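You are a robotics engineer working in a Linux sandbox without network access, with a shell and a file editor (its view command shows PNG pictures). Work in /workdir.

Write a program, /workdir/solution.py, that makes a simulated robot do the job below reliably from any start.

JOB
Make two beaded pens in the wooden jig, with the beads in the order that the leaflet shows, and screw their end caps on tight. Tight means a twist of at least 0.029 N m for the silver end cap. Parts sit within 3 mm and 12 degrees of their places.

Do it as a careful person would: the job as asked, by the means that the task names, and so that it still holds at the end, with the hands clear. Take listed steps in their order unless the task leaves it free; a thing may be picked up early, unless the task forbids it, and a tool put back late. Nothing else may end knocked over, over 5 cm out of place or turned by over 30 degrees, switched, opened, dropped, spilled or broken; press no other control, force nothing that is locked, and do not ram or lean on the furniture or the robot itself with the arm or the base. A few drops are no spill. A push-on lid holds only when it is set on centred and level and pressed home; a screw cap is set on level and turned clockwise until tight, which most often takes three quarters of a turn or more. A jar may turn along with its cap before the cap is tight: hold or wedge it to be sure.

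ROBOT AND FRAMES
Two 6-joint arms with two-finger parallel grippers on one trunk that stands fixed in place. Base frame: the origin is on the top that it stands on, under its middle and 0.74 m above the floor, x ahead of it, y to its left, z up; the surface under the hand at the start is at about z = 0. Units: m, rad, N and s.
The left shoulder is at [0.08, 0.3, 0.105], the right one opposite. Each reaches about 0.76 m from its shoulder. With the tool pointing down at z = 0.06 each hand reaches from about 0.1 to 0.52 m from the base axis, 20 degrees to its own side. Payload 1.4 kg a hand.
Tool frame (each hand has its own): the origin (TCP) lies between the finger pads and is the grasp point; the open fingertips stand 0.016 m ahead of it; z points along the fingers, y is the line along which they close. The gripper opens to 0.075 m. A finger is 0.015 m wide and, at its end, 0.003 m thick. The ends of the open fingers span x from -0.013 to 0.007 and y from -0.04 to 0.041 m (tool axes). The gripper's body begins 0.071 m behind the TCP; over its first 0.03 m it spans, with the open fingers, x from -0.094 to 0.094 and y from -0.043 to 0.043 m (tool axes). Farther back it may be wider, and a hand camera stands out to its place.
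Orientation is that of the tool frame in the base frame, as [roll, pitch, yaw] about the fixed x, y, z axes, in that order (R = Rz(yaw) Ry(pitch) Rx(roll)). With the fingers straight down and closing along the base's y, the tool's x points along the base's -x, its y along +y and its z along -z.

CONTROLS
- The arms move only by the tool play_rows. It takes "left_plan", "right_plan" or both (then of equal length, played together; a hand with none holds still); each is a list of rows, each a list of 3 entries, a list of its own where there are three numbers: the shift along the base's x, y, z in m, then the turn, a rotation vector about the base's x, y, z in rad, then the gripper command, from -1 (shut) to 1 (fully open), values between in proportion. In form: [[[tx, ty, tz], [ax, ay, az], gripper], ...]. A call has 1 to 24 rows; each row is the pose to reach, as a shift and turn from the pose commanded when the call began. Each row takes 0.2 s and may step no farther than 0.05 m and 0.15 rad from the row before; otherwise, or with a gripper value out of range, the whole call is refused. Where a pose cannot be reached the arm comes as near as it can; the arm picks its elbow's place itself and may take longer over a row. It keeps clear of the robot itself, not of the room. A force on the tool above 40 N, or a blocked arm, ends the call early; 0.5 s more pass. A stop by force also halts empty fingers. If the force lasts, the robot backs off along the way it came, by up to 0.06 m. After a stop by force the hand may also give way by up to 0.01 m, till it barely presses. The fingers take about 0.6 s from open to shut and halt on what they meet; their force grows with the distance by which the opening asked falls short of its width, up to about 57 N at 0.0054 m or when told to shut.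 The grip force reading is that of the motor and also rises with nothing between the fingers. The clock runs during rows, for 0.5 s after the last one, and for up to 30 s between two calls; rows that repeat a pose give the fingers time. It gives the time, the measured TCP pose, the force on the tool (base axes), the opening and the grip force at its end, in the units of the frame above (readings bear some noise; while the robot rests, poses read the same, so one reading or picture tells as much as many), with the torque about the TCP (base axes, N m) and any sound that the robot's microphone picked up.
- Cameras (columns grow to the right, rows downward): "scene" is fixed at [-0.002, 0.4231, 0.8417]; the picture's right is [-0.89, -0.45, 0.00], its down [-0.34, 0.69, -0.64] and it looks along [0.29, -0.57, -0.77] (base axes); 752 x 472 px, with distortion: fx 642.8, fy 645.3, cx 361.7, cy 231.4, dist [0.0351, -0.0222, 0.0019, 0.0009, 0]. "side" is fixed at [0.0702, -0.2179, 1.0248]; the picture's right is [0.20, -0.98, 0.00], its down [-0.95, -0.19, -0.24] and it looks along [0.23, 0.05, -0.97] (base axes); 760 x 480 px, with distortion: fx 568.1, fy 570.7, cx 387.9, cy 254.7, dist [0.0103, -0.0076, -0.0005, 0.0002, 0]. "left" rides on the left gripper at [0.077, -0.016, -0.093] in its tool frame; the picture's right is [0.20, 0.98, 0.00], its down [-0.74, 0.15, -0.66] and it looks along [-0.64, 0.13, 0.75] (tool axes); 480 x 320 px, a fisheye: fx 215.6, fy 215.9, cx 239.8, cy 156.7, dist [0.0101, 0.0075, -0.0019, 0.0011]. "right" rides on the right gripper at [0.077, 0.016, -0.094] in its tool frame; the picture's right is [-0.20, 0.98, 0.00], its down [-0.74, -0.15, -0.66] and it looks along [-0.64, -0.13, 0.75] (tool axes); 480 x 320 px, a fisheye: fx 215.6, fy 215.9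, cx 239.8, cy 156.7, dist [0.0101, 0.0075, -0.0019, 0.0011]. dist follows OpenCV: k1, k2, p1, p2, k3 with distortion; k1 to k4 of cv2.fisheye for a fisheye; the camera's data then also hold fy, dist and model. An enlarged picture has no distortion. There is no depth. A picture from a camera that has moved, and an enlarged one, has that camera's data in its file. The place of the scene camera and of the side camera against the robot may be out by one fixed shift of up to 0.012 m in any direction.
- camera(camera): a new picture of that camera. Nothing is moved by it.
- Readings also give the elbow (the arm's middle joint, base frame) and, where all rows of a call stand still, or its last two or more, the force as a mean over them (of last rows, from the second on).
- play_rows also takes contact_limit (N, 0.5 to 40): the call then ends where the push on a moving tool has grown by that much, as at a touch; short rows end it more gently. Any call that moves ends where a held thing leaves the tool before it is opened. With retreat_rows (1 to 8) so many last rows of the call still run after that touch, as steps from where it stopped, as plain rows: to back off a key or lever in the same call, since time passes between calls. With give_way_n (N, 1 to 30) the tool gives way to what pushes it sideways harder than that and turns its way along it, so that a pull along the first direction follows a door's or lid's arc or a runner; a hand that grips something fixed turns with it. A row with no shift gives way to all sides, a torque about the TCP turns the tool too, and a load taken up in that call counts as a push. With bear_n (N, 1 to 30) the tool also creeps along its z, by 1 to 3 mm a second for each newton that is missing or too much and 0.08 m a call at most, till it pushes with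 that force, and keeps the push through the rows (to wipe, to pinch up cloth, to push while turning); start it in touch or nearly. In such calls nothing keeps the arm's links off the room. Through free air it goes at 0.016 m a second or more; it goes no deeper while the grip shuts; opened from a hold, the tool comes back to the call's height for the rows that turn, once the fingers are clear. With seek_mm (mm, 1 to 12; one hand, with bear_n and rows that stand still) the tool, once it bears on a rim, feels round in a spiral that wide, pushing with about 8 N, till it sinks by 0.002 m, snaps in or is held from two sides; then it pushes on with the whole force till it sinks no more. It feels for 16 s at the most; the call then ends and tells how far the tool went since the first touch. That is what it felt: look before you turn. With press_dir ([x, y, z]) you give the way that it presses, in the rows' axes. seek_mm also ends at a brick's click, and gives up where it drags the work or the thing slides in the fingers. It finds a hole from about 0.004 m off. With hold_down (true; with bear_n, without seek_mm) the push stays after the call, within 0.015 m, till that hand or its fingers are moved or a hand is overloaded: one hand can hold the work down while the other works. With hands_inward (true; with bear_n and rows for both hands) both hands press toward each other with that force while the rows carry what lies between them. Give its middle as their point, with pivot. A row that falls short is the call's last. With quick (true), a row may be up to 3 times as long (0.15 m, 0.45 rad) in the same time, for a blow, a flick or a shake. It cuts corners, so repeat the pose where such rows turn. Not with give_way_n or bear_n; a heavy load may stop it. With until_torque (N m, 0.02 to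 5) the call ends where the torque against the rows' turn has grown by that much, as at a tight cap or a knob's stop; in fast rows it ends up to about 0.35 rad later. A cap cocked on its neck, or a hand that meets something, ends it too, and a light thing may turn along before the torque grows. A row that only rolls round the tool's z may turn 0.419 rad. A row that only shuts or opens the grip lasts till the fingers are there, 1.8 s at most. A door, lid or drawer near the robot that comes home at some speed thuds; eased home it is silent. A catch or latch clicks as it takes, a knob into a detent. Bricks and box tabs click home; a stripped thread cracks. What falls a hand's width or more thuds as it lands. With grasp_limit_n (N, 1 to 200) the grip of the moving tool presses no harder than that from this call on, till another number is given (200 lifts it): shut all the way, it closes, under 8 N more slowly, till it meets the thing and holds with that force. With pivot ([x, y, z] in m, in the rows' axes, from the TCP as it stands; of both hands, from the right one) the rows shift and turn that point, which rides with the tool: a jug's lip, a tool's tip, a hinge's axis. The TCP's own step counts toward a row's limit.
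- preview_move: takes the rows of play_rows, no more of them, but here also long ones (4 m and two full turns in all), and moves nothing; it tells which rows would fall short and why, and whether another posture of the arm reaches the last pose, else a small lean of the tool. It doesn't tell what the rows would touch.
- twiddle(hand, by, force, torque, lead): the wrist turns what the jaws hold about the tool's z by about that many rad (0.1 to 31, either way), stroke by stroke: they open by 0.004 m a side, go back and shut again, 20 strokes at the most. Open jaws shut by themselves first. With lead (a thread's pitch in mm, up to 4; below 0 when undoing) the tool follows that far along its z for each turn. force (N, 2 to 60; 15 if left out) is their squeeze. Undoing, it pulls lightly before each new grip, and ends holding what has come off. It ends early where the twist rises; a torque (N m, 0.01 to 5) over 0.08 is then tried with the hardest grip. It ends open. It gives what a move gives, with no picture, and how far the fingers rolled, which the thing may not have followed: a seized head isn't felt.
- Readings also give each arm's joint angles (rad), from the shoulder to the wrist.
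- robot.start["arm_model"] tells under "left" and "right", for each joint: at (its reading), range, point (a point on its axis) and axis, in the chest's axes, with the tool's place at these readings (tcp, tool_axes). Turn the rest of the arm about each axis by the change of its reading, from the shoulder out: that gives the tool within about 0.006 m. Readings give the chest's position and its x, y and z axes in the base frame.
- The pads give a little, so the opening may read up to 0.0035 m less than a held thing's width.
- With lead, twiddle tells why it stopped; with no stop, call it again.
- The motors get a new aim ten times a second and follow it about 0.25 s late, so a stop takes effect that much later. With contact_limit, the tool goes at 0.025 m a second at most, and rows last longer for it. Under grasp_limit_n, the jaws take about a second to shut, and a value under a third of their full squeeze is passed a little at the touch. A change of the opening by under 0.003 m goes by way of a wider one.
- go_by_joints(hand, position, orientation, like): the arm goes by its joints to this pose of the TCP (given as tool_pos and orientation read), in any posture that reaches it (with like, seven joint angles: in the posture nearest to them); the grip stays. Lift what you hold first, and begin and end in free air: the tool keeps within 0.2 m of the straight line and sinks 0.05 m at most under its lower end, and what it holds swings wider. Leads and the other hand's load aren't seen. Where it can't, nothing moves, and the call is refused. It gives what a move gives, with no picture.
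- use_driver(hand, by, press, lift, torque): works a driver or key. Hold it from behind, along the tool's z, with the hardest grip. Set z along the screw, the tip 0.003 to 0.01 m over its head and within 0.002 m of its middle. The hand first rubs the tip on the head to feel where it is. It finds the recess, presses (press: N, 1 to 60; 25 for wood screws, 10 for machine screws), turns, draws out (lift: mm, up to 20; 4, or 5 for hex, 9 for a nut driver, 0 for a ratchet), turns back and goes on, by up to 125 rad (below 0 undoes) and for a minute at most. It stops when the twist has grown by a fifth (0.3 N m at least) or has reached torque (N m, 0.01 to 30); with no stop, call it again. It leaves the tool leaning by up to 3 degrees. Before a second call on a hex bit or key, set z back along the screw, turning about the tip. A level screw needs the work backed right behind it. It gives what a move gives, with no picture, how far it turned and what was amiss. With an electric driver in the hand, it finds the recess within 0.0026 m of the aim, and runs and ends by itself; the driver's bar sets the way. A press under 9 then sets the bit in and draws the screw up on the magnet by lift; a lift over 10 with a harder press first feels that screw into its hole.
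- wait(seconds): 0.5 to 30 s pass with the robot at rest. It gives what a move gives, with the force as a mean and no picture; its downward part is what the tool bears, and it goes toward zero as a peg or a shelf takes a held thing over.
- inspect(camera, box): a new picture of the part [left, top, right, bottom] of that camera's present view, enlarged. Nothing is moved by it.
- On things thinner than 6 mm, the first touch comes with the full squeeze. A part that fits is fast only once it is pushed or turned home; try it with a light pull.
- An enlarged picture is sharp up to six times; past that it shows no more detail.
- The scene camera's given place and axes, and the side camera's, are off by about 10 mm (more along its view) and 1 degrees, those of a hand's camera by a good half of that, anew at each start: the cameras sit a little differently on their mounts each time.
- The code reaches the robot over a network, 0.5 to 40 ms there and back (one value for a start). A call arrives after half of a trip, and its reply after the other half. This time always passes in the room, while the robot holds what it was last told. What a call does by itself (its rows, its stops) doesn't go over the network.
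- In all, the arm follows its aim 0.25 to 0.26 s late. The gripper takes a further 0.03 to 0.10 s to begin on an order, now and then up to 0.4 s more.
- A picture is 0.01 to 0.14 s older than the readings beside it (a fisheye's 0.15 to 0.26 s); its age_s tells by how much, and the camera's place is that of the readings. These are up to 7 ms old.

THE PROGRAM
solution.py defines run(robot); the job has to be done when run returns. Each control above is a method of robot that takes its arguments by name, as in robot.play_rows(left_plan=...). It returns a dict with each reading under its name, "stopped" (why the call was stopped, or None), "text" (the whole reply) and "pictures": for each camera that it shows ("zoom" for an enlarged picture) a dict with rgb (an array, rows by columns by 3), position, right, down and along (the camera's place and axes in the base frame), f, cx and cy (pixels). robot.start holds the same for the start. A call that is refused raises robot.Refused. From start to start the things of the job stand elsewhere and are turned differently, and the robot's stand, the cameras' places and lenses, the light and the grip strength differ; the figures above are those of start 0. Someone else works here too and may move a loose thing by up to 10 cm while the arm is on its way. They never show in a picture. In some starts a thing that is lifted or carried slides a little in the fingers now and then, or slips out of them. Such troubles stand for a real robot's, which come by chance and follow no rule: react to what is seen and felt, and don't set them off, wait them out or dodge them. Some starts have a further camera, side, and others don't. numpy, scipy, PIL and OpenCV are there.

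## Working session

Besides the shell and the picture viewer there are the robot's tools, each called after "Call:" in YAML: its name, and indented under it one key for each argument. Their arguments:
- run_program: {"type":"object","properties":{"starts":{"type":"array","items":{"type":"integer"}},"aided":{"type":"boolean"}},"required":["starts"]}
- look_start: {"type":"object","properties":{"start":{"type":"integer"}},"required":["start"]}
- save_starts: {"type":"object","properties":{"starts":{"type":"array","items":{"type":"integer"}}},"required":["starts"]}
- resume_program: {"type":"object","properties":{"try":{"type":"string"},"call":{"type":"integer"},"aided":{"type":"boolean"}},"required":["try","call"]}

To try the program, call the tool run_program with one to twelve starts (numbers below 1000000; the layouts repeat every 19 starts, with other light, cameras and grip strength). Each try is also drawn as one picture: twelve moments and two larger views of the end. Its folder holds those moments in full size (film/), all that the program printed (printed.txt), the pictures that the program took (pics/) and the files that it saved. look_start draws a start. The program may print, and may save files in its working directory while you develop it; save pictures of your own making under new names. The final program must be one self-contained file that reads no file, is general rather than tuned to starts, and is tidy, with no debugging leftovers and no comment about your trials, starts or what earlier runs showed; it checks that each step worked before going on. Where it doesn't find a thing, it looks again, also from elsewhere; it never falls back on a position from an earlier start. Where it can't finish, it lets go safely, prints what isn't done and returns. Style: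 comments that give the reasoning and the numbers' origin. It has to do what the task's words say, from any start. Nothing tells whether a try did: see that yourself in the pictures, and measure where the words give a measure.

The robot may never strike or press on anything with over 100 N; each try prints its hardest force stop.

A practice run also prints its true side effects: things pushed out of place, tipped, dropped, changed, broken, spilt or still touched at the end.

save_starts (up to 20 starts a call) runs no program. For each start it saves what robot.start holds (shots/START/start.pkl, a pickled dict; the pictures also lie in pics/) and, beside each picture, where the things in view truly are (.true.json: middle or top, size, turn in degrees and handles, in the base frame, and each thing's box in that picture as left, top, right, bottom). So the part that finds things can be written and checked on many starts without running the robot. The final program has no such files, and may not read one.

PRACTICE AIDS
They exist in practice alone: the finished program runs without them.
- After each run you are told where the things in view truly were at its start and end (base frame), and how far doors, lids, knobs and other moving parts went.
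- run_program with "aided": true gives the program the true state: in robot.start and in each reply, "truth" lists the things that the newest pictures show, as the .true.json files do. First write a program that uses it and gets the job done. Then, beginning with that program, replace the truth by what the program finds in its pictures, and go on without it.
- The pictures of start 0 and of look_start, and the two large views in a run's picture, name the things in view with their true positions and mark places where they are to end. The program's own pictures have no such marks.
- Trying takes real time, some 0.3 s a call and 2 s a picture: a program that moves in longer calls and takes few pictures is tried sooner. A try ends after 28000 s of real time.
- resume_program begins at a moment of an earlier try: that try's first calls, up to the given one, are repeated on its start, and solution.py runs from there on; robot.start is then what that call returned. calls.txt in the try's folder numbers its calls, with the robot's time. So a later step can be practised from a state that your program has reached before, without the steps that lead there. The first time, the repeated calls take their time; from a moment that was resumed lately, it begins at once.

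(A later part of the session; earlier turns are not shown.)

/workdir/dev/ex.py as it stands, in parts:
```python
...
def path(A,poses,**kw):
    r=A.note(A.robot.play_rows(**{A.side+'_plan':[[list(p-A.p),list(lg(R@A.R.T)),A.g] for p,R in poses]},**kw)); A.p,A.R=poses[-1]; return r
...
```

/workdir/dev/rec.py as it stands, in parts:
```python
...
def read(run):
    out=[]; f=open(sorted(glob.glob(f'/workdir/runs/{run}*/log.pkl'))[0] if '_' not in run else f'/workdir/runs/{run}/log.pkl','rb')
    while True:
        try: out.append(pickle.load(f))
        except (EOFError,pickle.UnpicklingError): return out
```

```bash
cd /workdir && cat dev/ex.py dev/an1.py
```

```text
import sys,pickle
from kin import *
import cv2
class Arm:
    def __init__(s,robot,side):
        s.robot=robot;s.side=side;s.k=Kin(robot.start,side);s.g=1;s.r=robot.start
    def note(s,r):
        s.r=r; s.pm=np.array(r[s.side+'_tool_pos']); s.Rm=rpy(r[s.side+'_orientation']); s.qm=np.array(r[s.side+'_joint angles'])[J]
        if r['stopped']: print('STOP',r['stopped'])
        return r
    def go(s,p,R):
        s.p=np.array(p,float);s.R=R
        return s.note(s.robot.go_by_joints(hand=s.side,position=list(p),orientation=list(torpy(R))))
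    def move(s,p,R=None,g=None,v=0.03,hold=0,**kw):
        p=np.array(p,float);R=s.R if R is None else R; s.g=s.g if g is None else g
        w=lg(R@s.R.T); n=int(max(1,np.ceil(np.linalg.norm(p-s.p)/v),np.ceil(np.linalg.norm(w)/0.12)))
        rows=[[list((p-s.p)*i/n),list(w*i/n),s.g] for i in range(1,n+1)]; rows+=rows[-1:]*hold
        r=s.robot.play_rows(**{s.side+'_plan':rows},**kw); s.p=p;s.R=R
        return s.note(r)
    def sync(s):
        s.note(s.robot.start if s.r is s.robot.start else s.r); s.go(s.pm+[0,0,0.005],s.Rm)
    def jmove(s,q,g=None,hold=0):
        s.g=s.g if g is None else g
        q0=s.k.ik(s.p,s.R,s.qm); n=1
        while True:
            T=[s.k.fk(q0+(q-q0)*i/n) for i in range(n+1)]
            if all(np.linalg.norm(a[0]-b[0])<0.045 and np.linalg.norm(lg(a[1]@b[1].T))<0.14 for a,b in zip(T,T[1:])): break
            n+=1
        T=T[1:]+T[-1:]*hold
        for i in range(0,len(T),18):
            rows=[[list(p-s.p),list(lg(R@s.R.T)),s.g] for p,R in T[i:i+18]]
            s.note(s.robot.play_rows(**{s.side+'_plan':rows})); s.p,s.R=T[i:i+18][-1]
        return s.r
    def grip(s,g,**kw):
        s.g=g
        return s.note(s.robot.play_rows(**{s.side+'_plan':[[[0,0,0],[0,0,0],g]]},**kw))
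def proj(c,P):
    d=np.asarray(P,float)-c['position']; x=d@c['right'];y=d@c['down'];z=d@c['along']
    if c.get('model')=='fisheye':
        r=np.hypot(x,y)+1e-12;t=np.arctan2(r,z);k=c['dist'];td=t*(1+k[0]*t**2+k[1]*t**4+k[2]*t**6+k[3]*t**8); x=x/r*td;y=y/r*td
    else:
        x=x/z;y=y/z
        if 'dist' in c:
            k=c['dist'];r2=x*x+y*y;s=1+k[0]*r2+k[1]*r2*r2+k[4]*r2**3
            x,y=x*s+2*k[2]*x*y+k[3]*(r2+2*x*x),y*s+k[2]*(r2+2*y*y)+2*k[3]*x*y
    return np.stack([c['f']*x+c['cx'],c.get('fy',c['f'])*y+c['cy']],-1)
def zoomat(robot,cam,c,P,half):
    u,v=proj(c,P); h,w=c['rgb'].shape[:2]; u=np.clip(u,half,w-half); v=np.clip(v,half,h-half); return robot.inspect(camera=cam,box=[int(u-half),int(v-half),int(u+half),int(v+half)])['pictures']['zoom']
CAL={'left':dict(off=[-19.7,22.5,-21.6,45.7,-11.,2.6],flex=[0,33.4,33.8,81.8,27,69.8],mnt=[4.7,0.1,-6.3,6.9,0.5,-2.5]),
     'right':dict(off=[15.3,-28.5,32.6,-36.7,30.1,32.6],flex=[0,70.8,-59.9,113,463.7,-116.5],mnt=[-4.5,-4.4,9.2,11.6,5.3,1.4])}
def camR(p): return Rot.from_matrix(np.c_[p['right'],p['down'],p['along']]).as_matrix()
class CArm(Arm):
    def dq(s,q):
        c=CAL[s.side]; p,R,Jm,P=s.k.fk(q,True); cg=p+R@[-0.04,0,-0.12]
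        tau=np.array([Jm[3:,j]@np.cross(cg-P[j],[0,0,-1.]) for j in range(6)])
        return (np.array(c['off'])+np.array(c['flex'])*tau)/1000
    def qread(s): return s.k.ik(s.pm,s.Rm,s.qm)
    def true(s):
        q=s.qread(); return s.k.fk(q+s.dq(q))
    def qfor(s,p,R):
        q=s.k.ik(np.array(p,float),R,s.qm); return q-s.dq(q)
    def to(s,p,R,g=None,it=3,tol=0.0008,line=False,**kw):
        q=s.qfor(p,R)
        if (q<s.k.rng[:,0]).any() or (q>s.k.rng[:,1]).any(): print('LIMIT',q)
        if line: s.move(*s.k.fk(q),g=g,**kw)
        else: s.jmove(q,g=g)
        for i in range(it):
            e=np.array(p)-s.true()[0]
            if np.linalg.norm(e)<tol: break
            s.move(s.p+0.8*e)
        print(s.side,'at',(s.true()[0]*1000).round(1),'err',((s.true()[0]-p)*1000).round(1),s.r[s.side+'_contact_force'],s.r[s.side+'_gripper_width'])
    def cam(s,pic):
        m=np.array(CAL[s.side]['mnt'])/1000; p,R=s.true(); c=dict(pic)
        c['position']=p+R@(s.Rm.T@(pic['position']-s.pm)+m[:3]); c['right'],c['down'],c['along']=(R@rv(m[3:])@s.Rm.T@camR(pic)).T
        return c
    def look(s,P,half=40,log=None):
        c=dict(s.robot.start['pictures'][s.side]); st=s.robot.start
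        R0=rpy(st[s.side+'_orientation']);p0=np.array(st[s.side+'_tool_pos'])
        Rc=s.Rm@R0.T@camR(c); c['position']=s.pm+s.Rm@R0.T@(c['position']-p0); c['right'],c['down'],c['along']=Rc.T
        z=s.cam(zoomat(s.robot,s.side,s.cam(c),P,half)); z['tool']=s.true(); z['side']=s.side
        LOG.append(z); return z
LOG=[]
def T(robot,name,near=None):
    ts=[t for t in robot.camera(camera='side')['truth'] if t['name'].startswith(name)]
    if near is not None: ts.sort(key=lambda t:np.linalg.norm(np.array(t['centre'])-near))
    return ts
def tr(robot,A,name,near):
    ts=[t for t in robot.camera(camera=A.side)['truth'] if t['name'].startswith(name) and 'rack' not in t['name']]
    ts.sort(key=lambda t:np.linalg.norm(np.array(t['centre'])-near)); t=ts[0]
    print('   ',name,t['centre'],t['yaw'],t['tilt'],t['foot_top_z']); return np.array(t['centre'])
def rows(A,ds,**kw):
    r=A.note(A.robot.play_rows(**{A.side+'_plan':[[list(np.array(d)/1000),[0,0,0],A.g] for d in ds]},**kw)); A.p=A.p+np.array(ds[-1])/1000; st(A); return r
def st(A): print((A.true()[0]*1000).round(1),((A.p-A.pm)*1000).round(1),A.r[A.side+'_contact_force'],A.r[A.side+'_torque'],A.r[A.side+'_gripper_width'],[l for l in A.r['text'].split('\n') if not l.startswith(('left','right','chest','time'))])
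def save(robot,*arms): pickle.dump((START[0],[{k:v for k,v in A.__dict__.items() if k!='robot'} for A in arms]),open('state.pkl','wb'))
START=[None]
def load(robot,run):
    import glob
    s,ds=pickle.load(open(glob.glob(f'/workdir/runs/{run}*/state.pkl')[0],'rb')); START[0]=s; robot.start=s; out=[]
    for d in ds:
        A=CArm.__new__(CArm); A.__dict__.update(d); A.robot=robot; out.append(A)
    return out
def path(A,poses,**kw):
    r=A.note(A.robot.play_rows(**{A.side+'_plan':[[list(p-A.p),list(lg(R@A.R.T)),A.g] for p,R in poses]},**kw)); A.p,A.R=poses[-1]; return r
def tru(robot,A,name,near):
    ts=[t for t in robot.camera(camera=A.side)['truth'] if t['name'].startswith(name) and 'rack' not in t['name']]
    ts.sort(key=lambda t:np.linalg.norm(np.array(t['centre'])-near)); return ts[0]
def pick(robot,A,name,near,yaw,tilt,force=15,back=0.010):
    t=tru(robot,A,name,near) if False else [t for t in T(robot,name,near)][0]
    P=np.array(t['centre']); P[2]=np.mean(t['foot_top_z']); Rt=tool(yaw,tilt)
    A.to(P+[0,0,0.10],Rt,g=0.2,it=0)
    A.to(P-Rt[:,2]*back+[0,0,0.02],Rt,line=True)
    A.to(P-Rt[:,2]*back,Rt,line=True,it=1)
    A.grip(-1,grasp_limit_n=force); print('width',A.r[A.side+'_gripper_width'])
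    A.move(A.p+[0,0,0.18],v=0.03)
def servo(robot,A,name,goal,n=3,ax=(1,1,1)):
    for i in range(n):
        c=tr(robot,A,name,goal); e=(goal-c)*ax
        if np.abs(e).max()<0.0007: break
        A.move(A.p+e*(1 if i else 0.9))
import itertools
def fuse(k,r,side):
    q=np.array(r[side+'_joint angles'])[J]; p,R,Jm,_=k.fk(q,True)
    e=np.r_[np.array(r[side+'_tool_pos'])-p,lg(rpy(r[side+'_orientation'])@R.T)]; w=1/np.array([1e-4]*3+[8e-4]*3)
    A=np.vstack([Jm*w[:,None],np.eye(6)/3.5e-4]); return q+np.linalg.lstsq(A,np.r_[e*w,np.zeros(6)],rcond=None)[0]
CArm.qread=lambda s:fuse(s.k,s.r,s.side)
SUB=[c for n in (1,2,3) for c in itertools.combinations(range(5),n)]+[tuple(range(6))]
def drive(A,d,extra=None,**kw):
    if not hasattr(A,'lag'): A.lag=np.array([[-4,-9,-5,-5,-4.5,-4],[4,9,5,5,4.5,4]])/1000
    q=A.qread(); qc=q+d+np.where(d>0,A.lag[1],np.where(d<0,A.lag[0],A.lag.mean(0)))
    path(A,[A.k.fk(qc)],**kw); qa=A.qread()
    for j in range(6):
        mv=qa[j]-q[j]; l=qc[j]-qa[j]
        if d[j]: i=int(d[j]>0); A.lag[i,j]+=0.15*(l-A.lag[i,j])
        elif abs(mv)>0.001: A.lag[:,j]-=0.15*mv
    return qa-q
def fine(A,pt,goal,tol,n=10,log=None):
    tol=np.array(tol)
    for it in range(n):
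        q=A.qread(); p,R,Jm,_=A.k.fk(q,True); r=R@pt; e=(goal-p-r)/tol
        if log is not None: log.append(e*tol)
        if np.hypot(*e[:2])<1 and abs(e[2])<1: return it
        Jp=(Jm[:3]+np.cross(Jm[3:].T,r).T)/tol[:,None]; Ja=np.vstack([Jp,Jm[3:]/0.03]); ea=np.r_[e,0,0,0]; best=None
        for c in SUB:
            c=list(c); x=np.linalg.lstsq(Ja[:,c],ea,rcond=None)[0]
            cost=((ea-Ja[:,c]@x)**2).sum()+(Jp[:,c]**2).sum()*0.0012**2
            if best is None or cost<best[0]: best=(cost,c,x)
        d=np.zeros(6); d[best[1]]=best[2]; drive(A,d)
    return n

def down(A,dz):
    d=np.zeros(6); d[1]=-dz/A.k.fk(A.qread(),True)[2][2,1]; a=A.pm; lag=A.lag.copy(); drive(A,d); A.lag=lag; return (A.pm-a)*1000
def thread(robot,A,name,top,h,dz=0.007):
    offs=[]; Z=np.array([0,0,1.]); f=A.Rm[:,2]*[1,1,0]; f/=np.linalg.norm(f)
    for t in range(6):
        for i in range(2):
            offs.append(np.array(tru(robot,A,name,top)['centre'])-A.pm); off=np.mean(offs[-4:],0)
            n=fine(A,np.zeros(3),top+Z*(h/2+0.0025)-off-f*0.0004,[0.0004,0.0004,0.001],n=7)
        m=down(A,dz); c=tru(robot,A,name,top); print(name,t,n,m.round(1),c['centre'],c['foot_top_z'],A.r[A.side+'_contact_force'])
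        if c['foot_top_z'][0]<top[2]-0.0015: return True
        down(A,-0.006)
import sys,pickle,json; sys.path.insert(0,'/workdir/dev')
from ex import *
from scipy.optimize import least_squares
np.set_printoptions(precision=1,suppress=True,linewidth=170)
T=[t for t in json.load(open('shots/0/pics/000_side.true.json'))['things'] if 'bead' in t['name']]
L0=np.array([t['centre'] for t in T]); 
for i,t in enumerate(T): L0[i,2]=np.mean(t['foot_top_z'])
def masks(rgb):
    h,s,v=[x.astype(float) for x in cv2.split(cv2.cvtColor(rgb,cv2.COLOR_RGB2HSV))]
    return {'pur':(h>115)&(h<145)&(s>70),'pin':((h>150)|(h<2))&(s>70),'yel':(h>20)&(h<35)&(s>165)&(v>50),'bla':(s<60)|(v<45)}
def obs(p):
    M=masks(p['rgb']); out=[]
    for i,t in enumerate(T):
        if t['name'][:3]=='bla': continue
        u=proj(p,L0[i]); d=np.linalg.norm(L0[i]-p['position']); r=t['size'][0]/2/d*p['f']
        m=M[t['name'][:3]].astype(np.uint8); cs,_=cv2.findContours(m,0,1)
        best=None
        for c in cs:
            c=cv2.convexHull(c); a=cv2.moments(c)
            if not 0.45<(a['m00']+cv2.arcLength(c,1)/2)/(np.pi*r*r)<2.5 or a['m00']<6: continue
            x=np.array([a['m10'],a['m01']])/a['m00']
            if c.min()<2 or c[:,0,0].max()>477 or c[:,0,1].max()>p['rgb'].shape[0]-3: continue
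            if np.linalg.norm(x-u)<p['f']*0.13 and (best is None or np.linalg.norm(x-u)<np.linalg.norm(best-u)): best=x
        if best is not None: out.append((i,best))
    return out
def moved(p,R,t):
    c=dict(p); c['position']=t
    c['right'],c['down'],c['along']=R.T
    return c
def camR(p): return Rot.from_matrix(np.c_[p['right'],p['down'],p['along']]).as_matrix()
for run in ('007_start0','007_start19'):
  s,log=pickle.load(open(f'runs/{run}/log.pkl','rb'))
  for side in('left','right'):
    k=Kin(s,side); D=[]
    for c,p,r in log:
        if c==side and p.get('model')=='fisheye':
            q=np.array(r[side+'_joint angles'])[J]; pf,Rf,Jm,P=k.fk(q,True); D.append((p,obs(p),q,np.array(r[side+'_tool_pos']),rpy(r[side+'_orientation']),Jm,P,r['qc']))
    def model(x,d):
        p,o,q,pt,Rt,Jm,P,qc=d
        # gravity torque proxies
        cg=pt+Rt@[-0.04,0,-0.12]; g=np.array([0,0,-1.])
        tau=np.array([Jm[3:,j]@np.cross(cg-P[j],g) for j in range(6)])
        dq=x[:6]+x[6:12]*tau+x[18:24]*np.sign(qc-q)
        tw=Jm@dq; Rn=rv(tw[3:]); 
        pc=pt+tw[:3]+Rn@(p['position']-pt)+Rt@x[12:15]; Rc=Rn@rv(Rt@x[15:18])@camR(p)
        return moved(p,Rc,pc),tw
    for name,sg in (('mount only',[1e-6]*12+[.01]*3+[.1]*3+[1e-6]*6),('offs',[.05]*6+[1e-6]*6+[.006]*3+[.02]*3+[1e-6]*6),('offs+flex',[.05]*6+[.3]*6+[.006]*3+[.02]*3+[1e-6]*6),('+lash',[.05]*6+[.3]*6+[.006]*3+[.02]*3+[.02]*6)):
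        def res(x):
            L=L0+x[24:].reshape(-1,3)
            return np.concatenate([(proj(model(x,d)[0],L[[i for i,_ in d[1]]])-np.array([u for _,u in d[1]])).ravel() for d in D if d[1]]+[x[:24]/sg*.5,x[24:]/0.0004*.5])
        so=least_squares(res,np.zeros(24+L0.size),loss='soft_l1',x_scale=np.r_[sg,np.ones(L0.size)*4e-4]); e=so.fun[:-len(so.x)]
        print(run,side,name,len(e)//2,'med|e| px %.2f 90%% %.2f'%(np.median(abs(e)),np.percentile(abs(e),90)),'off',so.x[:6]*1000,'flex',so.x[6:12]*1000,'mnt',so.x[12:18]*1000,'lash',so.x[18:24]*1000)
    print(np.array([model(so.x,d)[1]*1000 for d in D[:4]]))
```

View /workdir/start0/pics/000_scene.png

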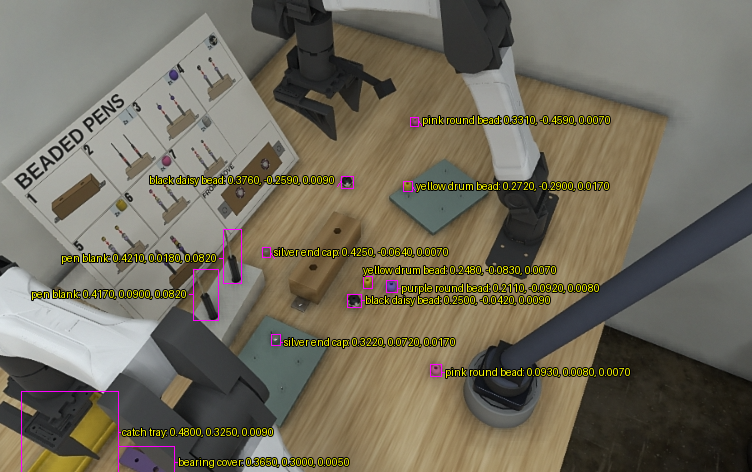

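```bash
cd /workdir && cat dev/wide.py; python3 dev/wide.py 024_start2; ls runs; cat shots/0/pics/000_side.true.json | head -c 3000
```

```text
import sys; sys.path.insert(0,'/workdir/dev')
from rec import *; import cv2,numpy as np
L=read(sys.argv[1])[1:]; out=[]
for side in ('left','right'):
    ims=[r['pictures'][side]['rgb'][::-1,::-1,::-1] for n,k,r in L if n=='camera' and k['camera']==side][:10]
    ims=[cv2.resize(i,None,fx=.75,fy=.75,interpolation=cv2.INTER_AREA) for i in ims]
    out+=[np.hstack(ims[:5]),np.hstack(ims[5:])]
cv2.imwrite('/workdir/tmp/m.png',np.vstack(out))
002_start0
003_start0
004_start0
005_start0
006_start0
006_start19
007_start0
007_start19
008_start0
009_start0
010_start0
011_start0
012_start0
013_start0
014_start0
015_start0
016_start0
017_start0
018_start0
019_start0
020_start0
021_start0
022_start11
023_start11
024_start10
024_start13
024_start14
024_start18
024_start2
024_start7
{"time_s": 0.0, "things": [{"name": "pen blank", "centre": [0.417, 0.09, 0.082], "size": [0.013, 0.011, 0.153], "yaw": -85.0, "tilt": 1, "foot_top_z": [0.005, 0.158], "box": [244, 128, 265, 163]}, {"name": "purple round bead", "centre": [0.346, 0.235, 0.008], "size": [0.019, 0.019, 0.015], "yaw": 160.0, "tilt": 0, "foot_top_z": [0.0, 0.015], "box": [175, 182, 186, 191]}, {"name": "black daisy bead", "centre": [0.25, -0.042, 0.009], "size": [0.022, 0.022, 0.018], "yaw": -87.0, "tilt": 0, "foot_top_z": [0.0, 0.018], "box": [308, 258, 320, 269]}, {"name": "yellow drum bead", "centre": [0.248, -0.083, 0.007], "size": [0.016, 0.016, 0.014], "yaw": 98.0, "tilt": 0, "foot_top_z": [0.0, 0.014], "box": [332, 265, 340, 273]}, {"name": "pink round bead", "centre": [0.093, 0.008, 0.007], "size": [0.017, 0.017, 0.013], "yaw": 30.0, "tilt": 0, "foot_top_z": [0.0, 0.013], "box":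 [262, 341, 272, 349]}, {"name": "pen blank", "centre": [0.421, 0.018, 0.082], "size": [0.013, 0.011, 0.153], "yaw": -85.0, "tilt": 1, "foot_top_z": [0.005, 0.158], "box": [289, 135, 303, 167]}, {"name": "purple round bead", "centre": [0.211, -0.092, 0.008], "size": [0.019, 0.019, 0.015], "yaw": 100.0, "tilt": 0, "foot_top_z": [0.0, 0.015], "box": [332, 285, 342, 296]}, {"name": "black daisy bead", "centre": [0.376, -0.259, 0.009], "size": [0.022, 0.022, 0.018], "yaw": -11.0, "tilt": 0, "foot_top_z": [0.0, 0.018], "box": [439, 214, 451, 225]}, {"name": "yellow drum bead", "centre": [0.272, -0.29, 0.017], "size": [0.016, 0.016, 0.014], "yaw": 130.0, "tilt": 0, "foot_top_z": [0.01, 0.024]}, {"name": "pink round bead", "centre": [0.331, -0.459, 0.007], "size": [0.017, 0.017, 0.013], "yaw": 139.0, "tilt": 0, "foot_top_z": [0.0, 0.013], "box": [545, 259, 554, 268]}, {"name": "silver end cap", "centre": [0.322, 0.072, 0.017], "size": [0.013, 0.013, 0.013], "yaw": -45.0, "tilt": 0, "foot_top_z": [0.01, 0.023], "box": [257, 209, 266, 218]}, {"name": "silver end cap", "centre": [0.425, -0.064, 0.007], "size": [0.013, 0.013, 0.013], "yaw": 18.0, "tilt": 0, "foot_top_z": [0.0, 0.013], "box": [343, 172, 350, 180]}, {"name": "bearing cover", "centre": [0.365, 0.3, 0.005], "size": [0.022, 0.104, 0.01], "yaw": -87.0, "tilt": 0, "foot_top_z": [0.0, 0.01], "box": [137, 144, 163, 199]}, {"name": "bearing cover", "centre": [0.365, 0.36, 0.005], "size": [0.022, 0.104, 0.01], "yaw": -93.0, "tilt": 0, "foot_top_z": [0.0, 0.01], "box": [103, 138, 135, 193]}, {"name": "catch tray", "centre": [0.48, 0.325, 0.009], "size": [0.145, 0.058, 0.018], "yaw": -90.0, "tilt": 0, "foot_top_z": [0.0, 0.018], "box": [113, 94, 194, 134]}, {"name": "crank handle", "centre": [0.237, 0.321, 0.009], "size": [0.076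, 0.018, 0.078], "yaw": -90.0, "tilt": 90, "foot_top_z": [0.0, 0.018], "box": [103, 212, 135, 258]}]}
```

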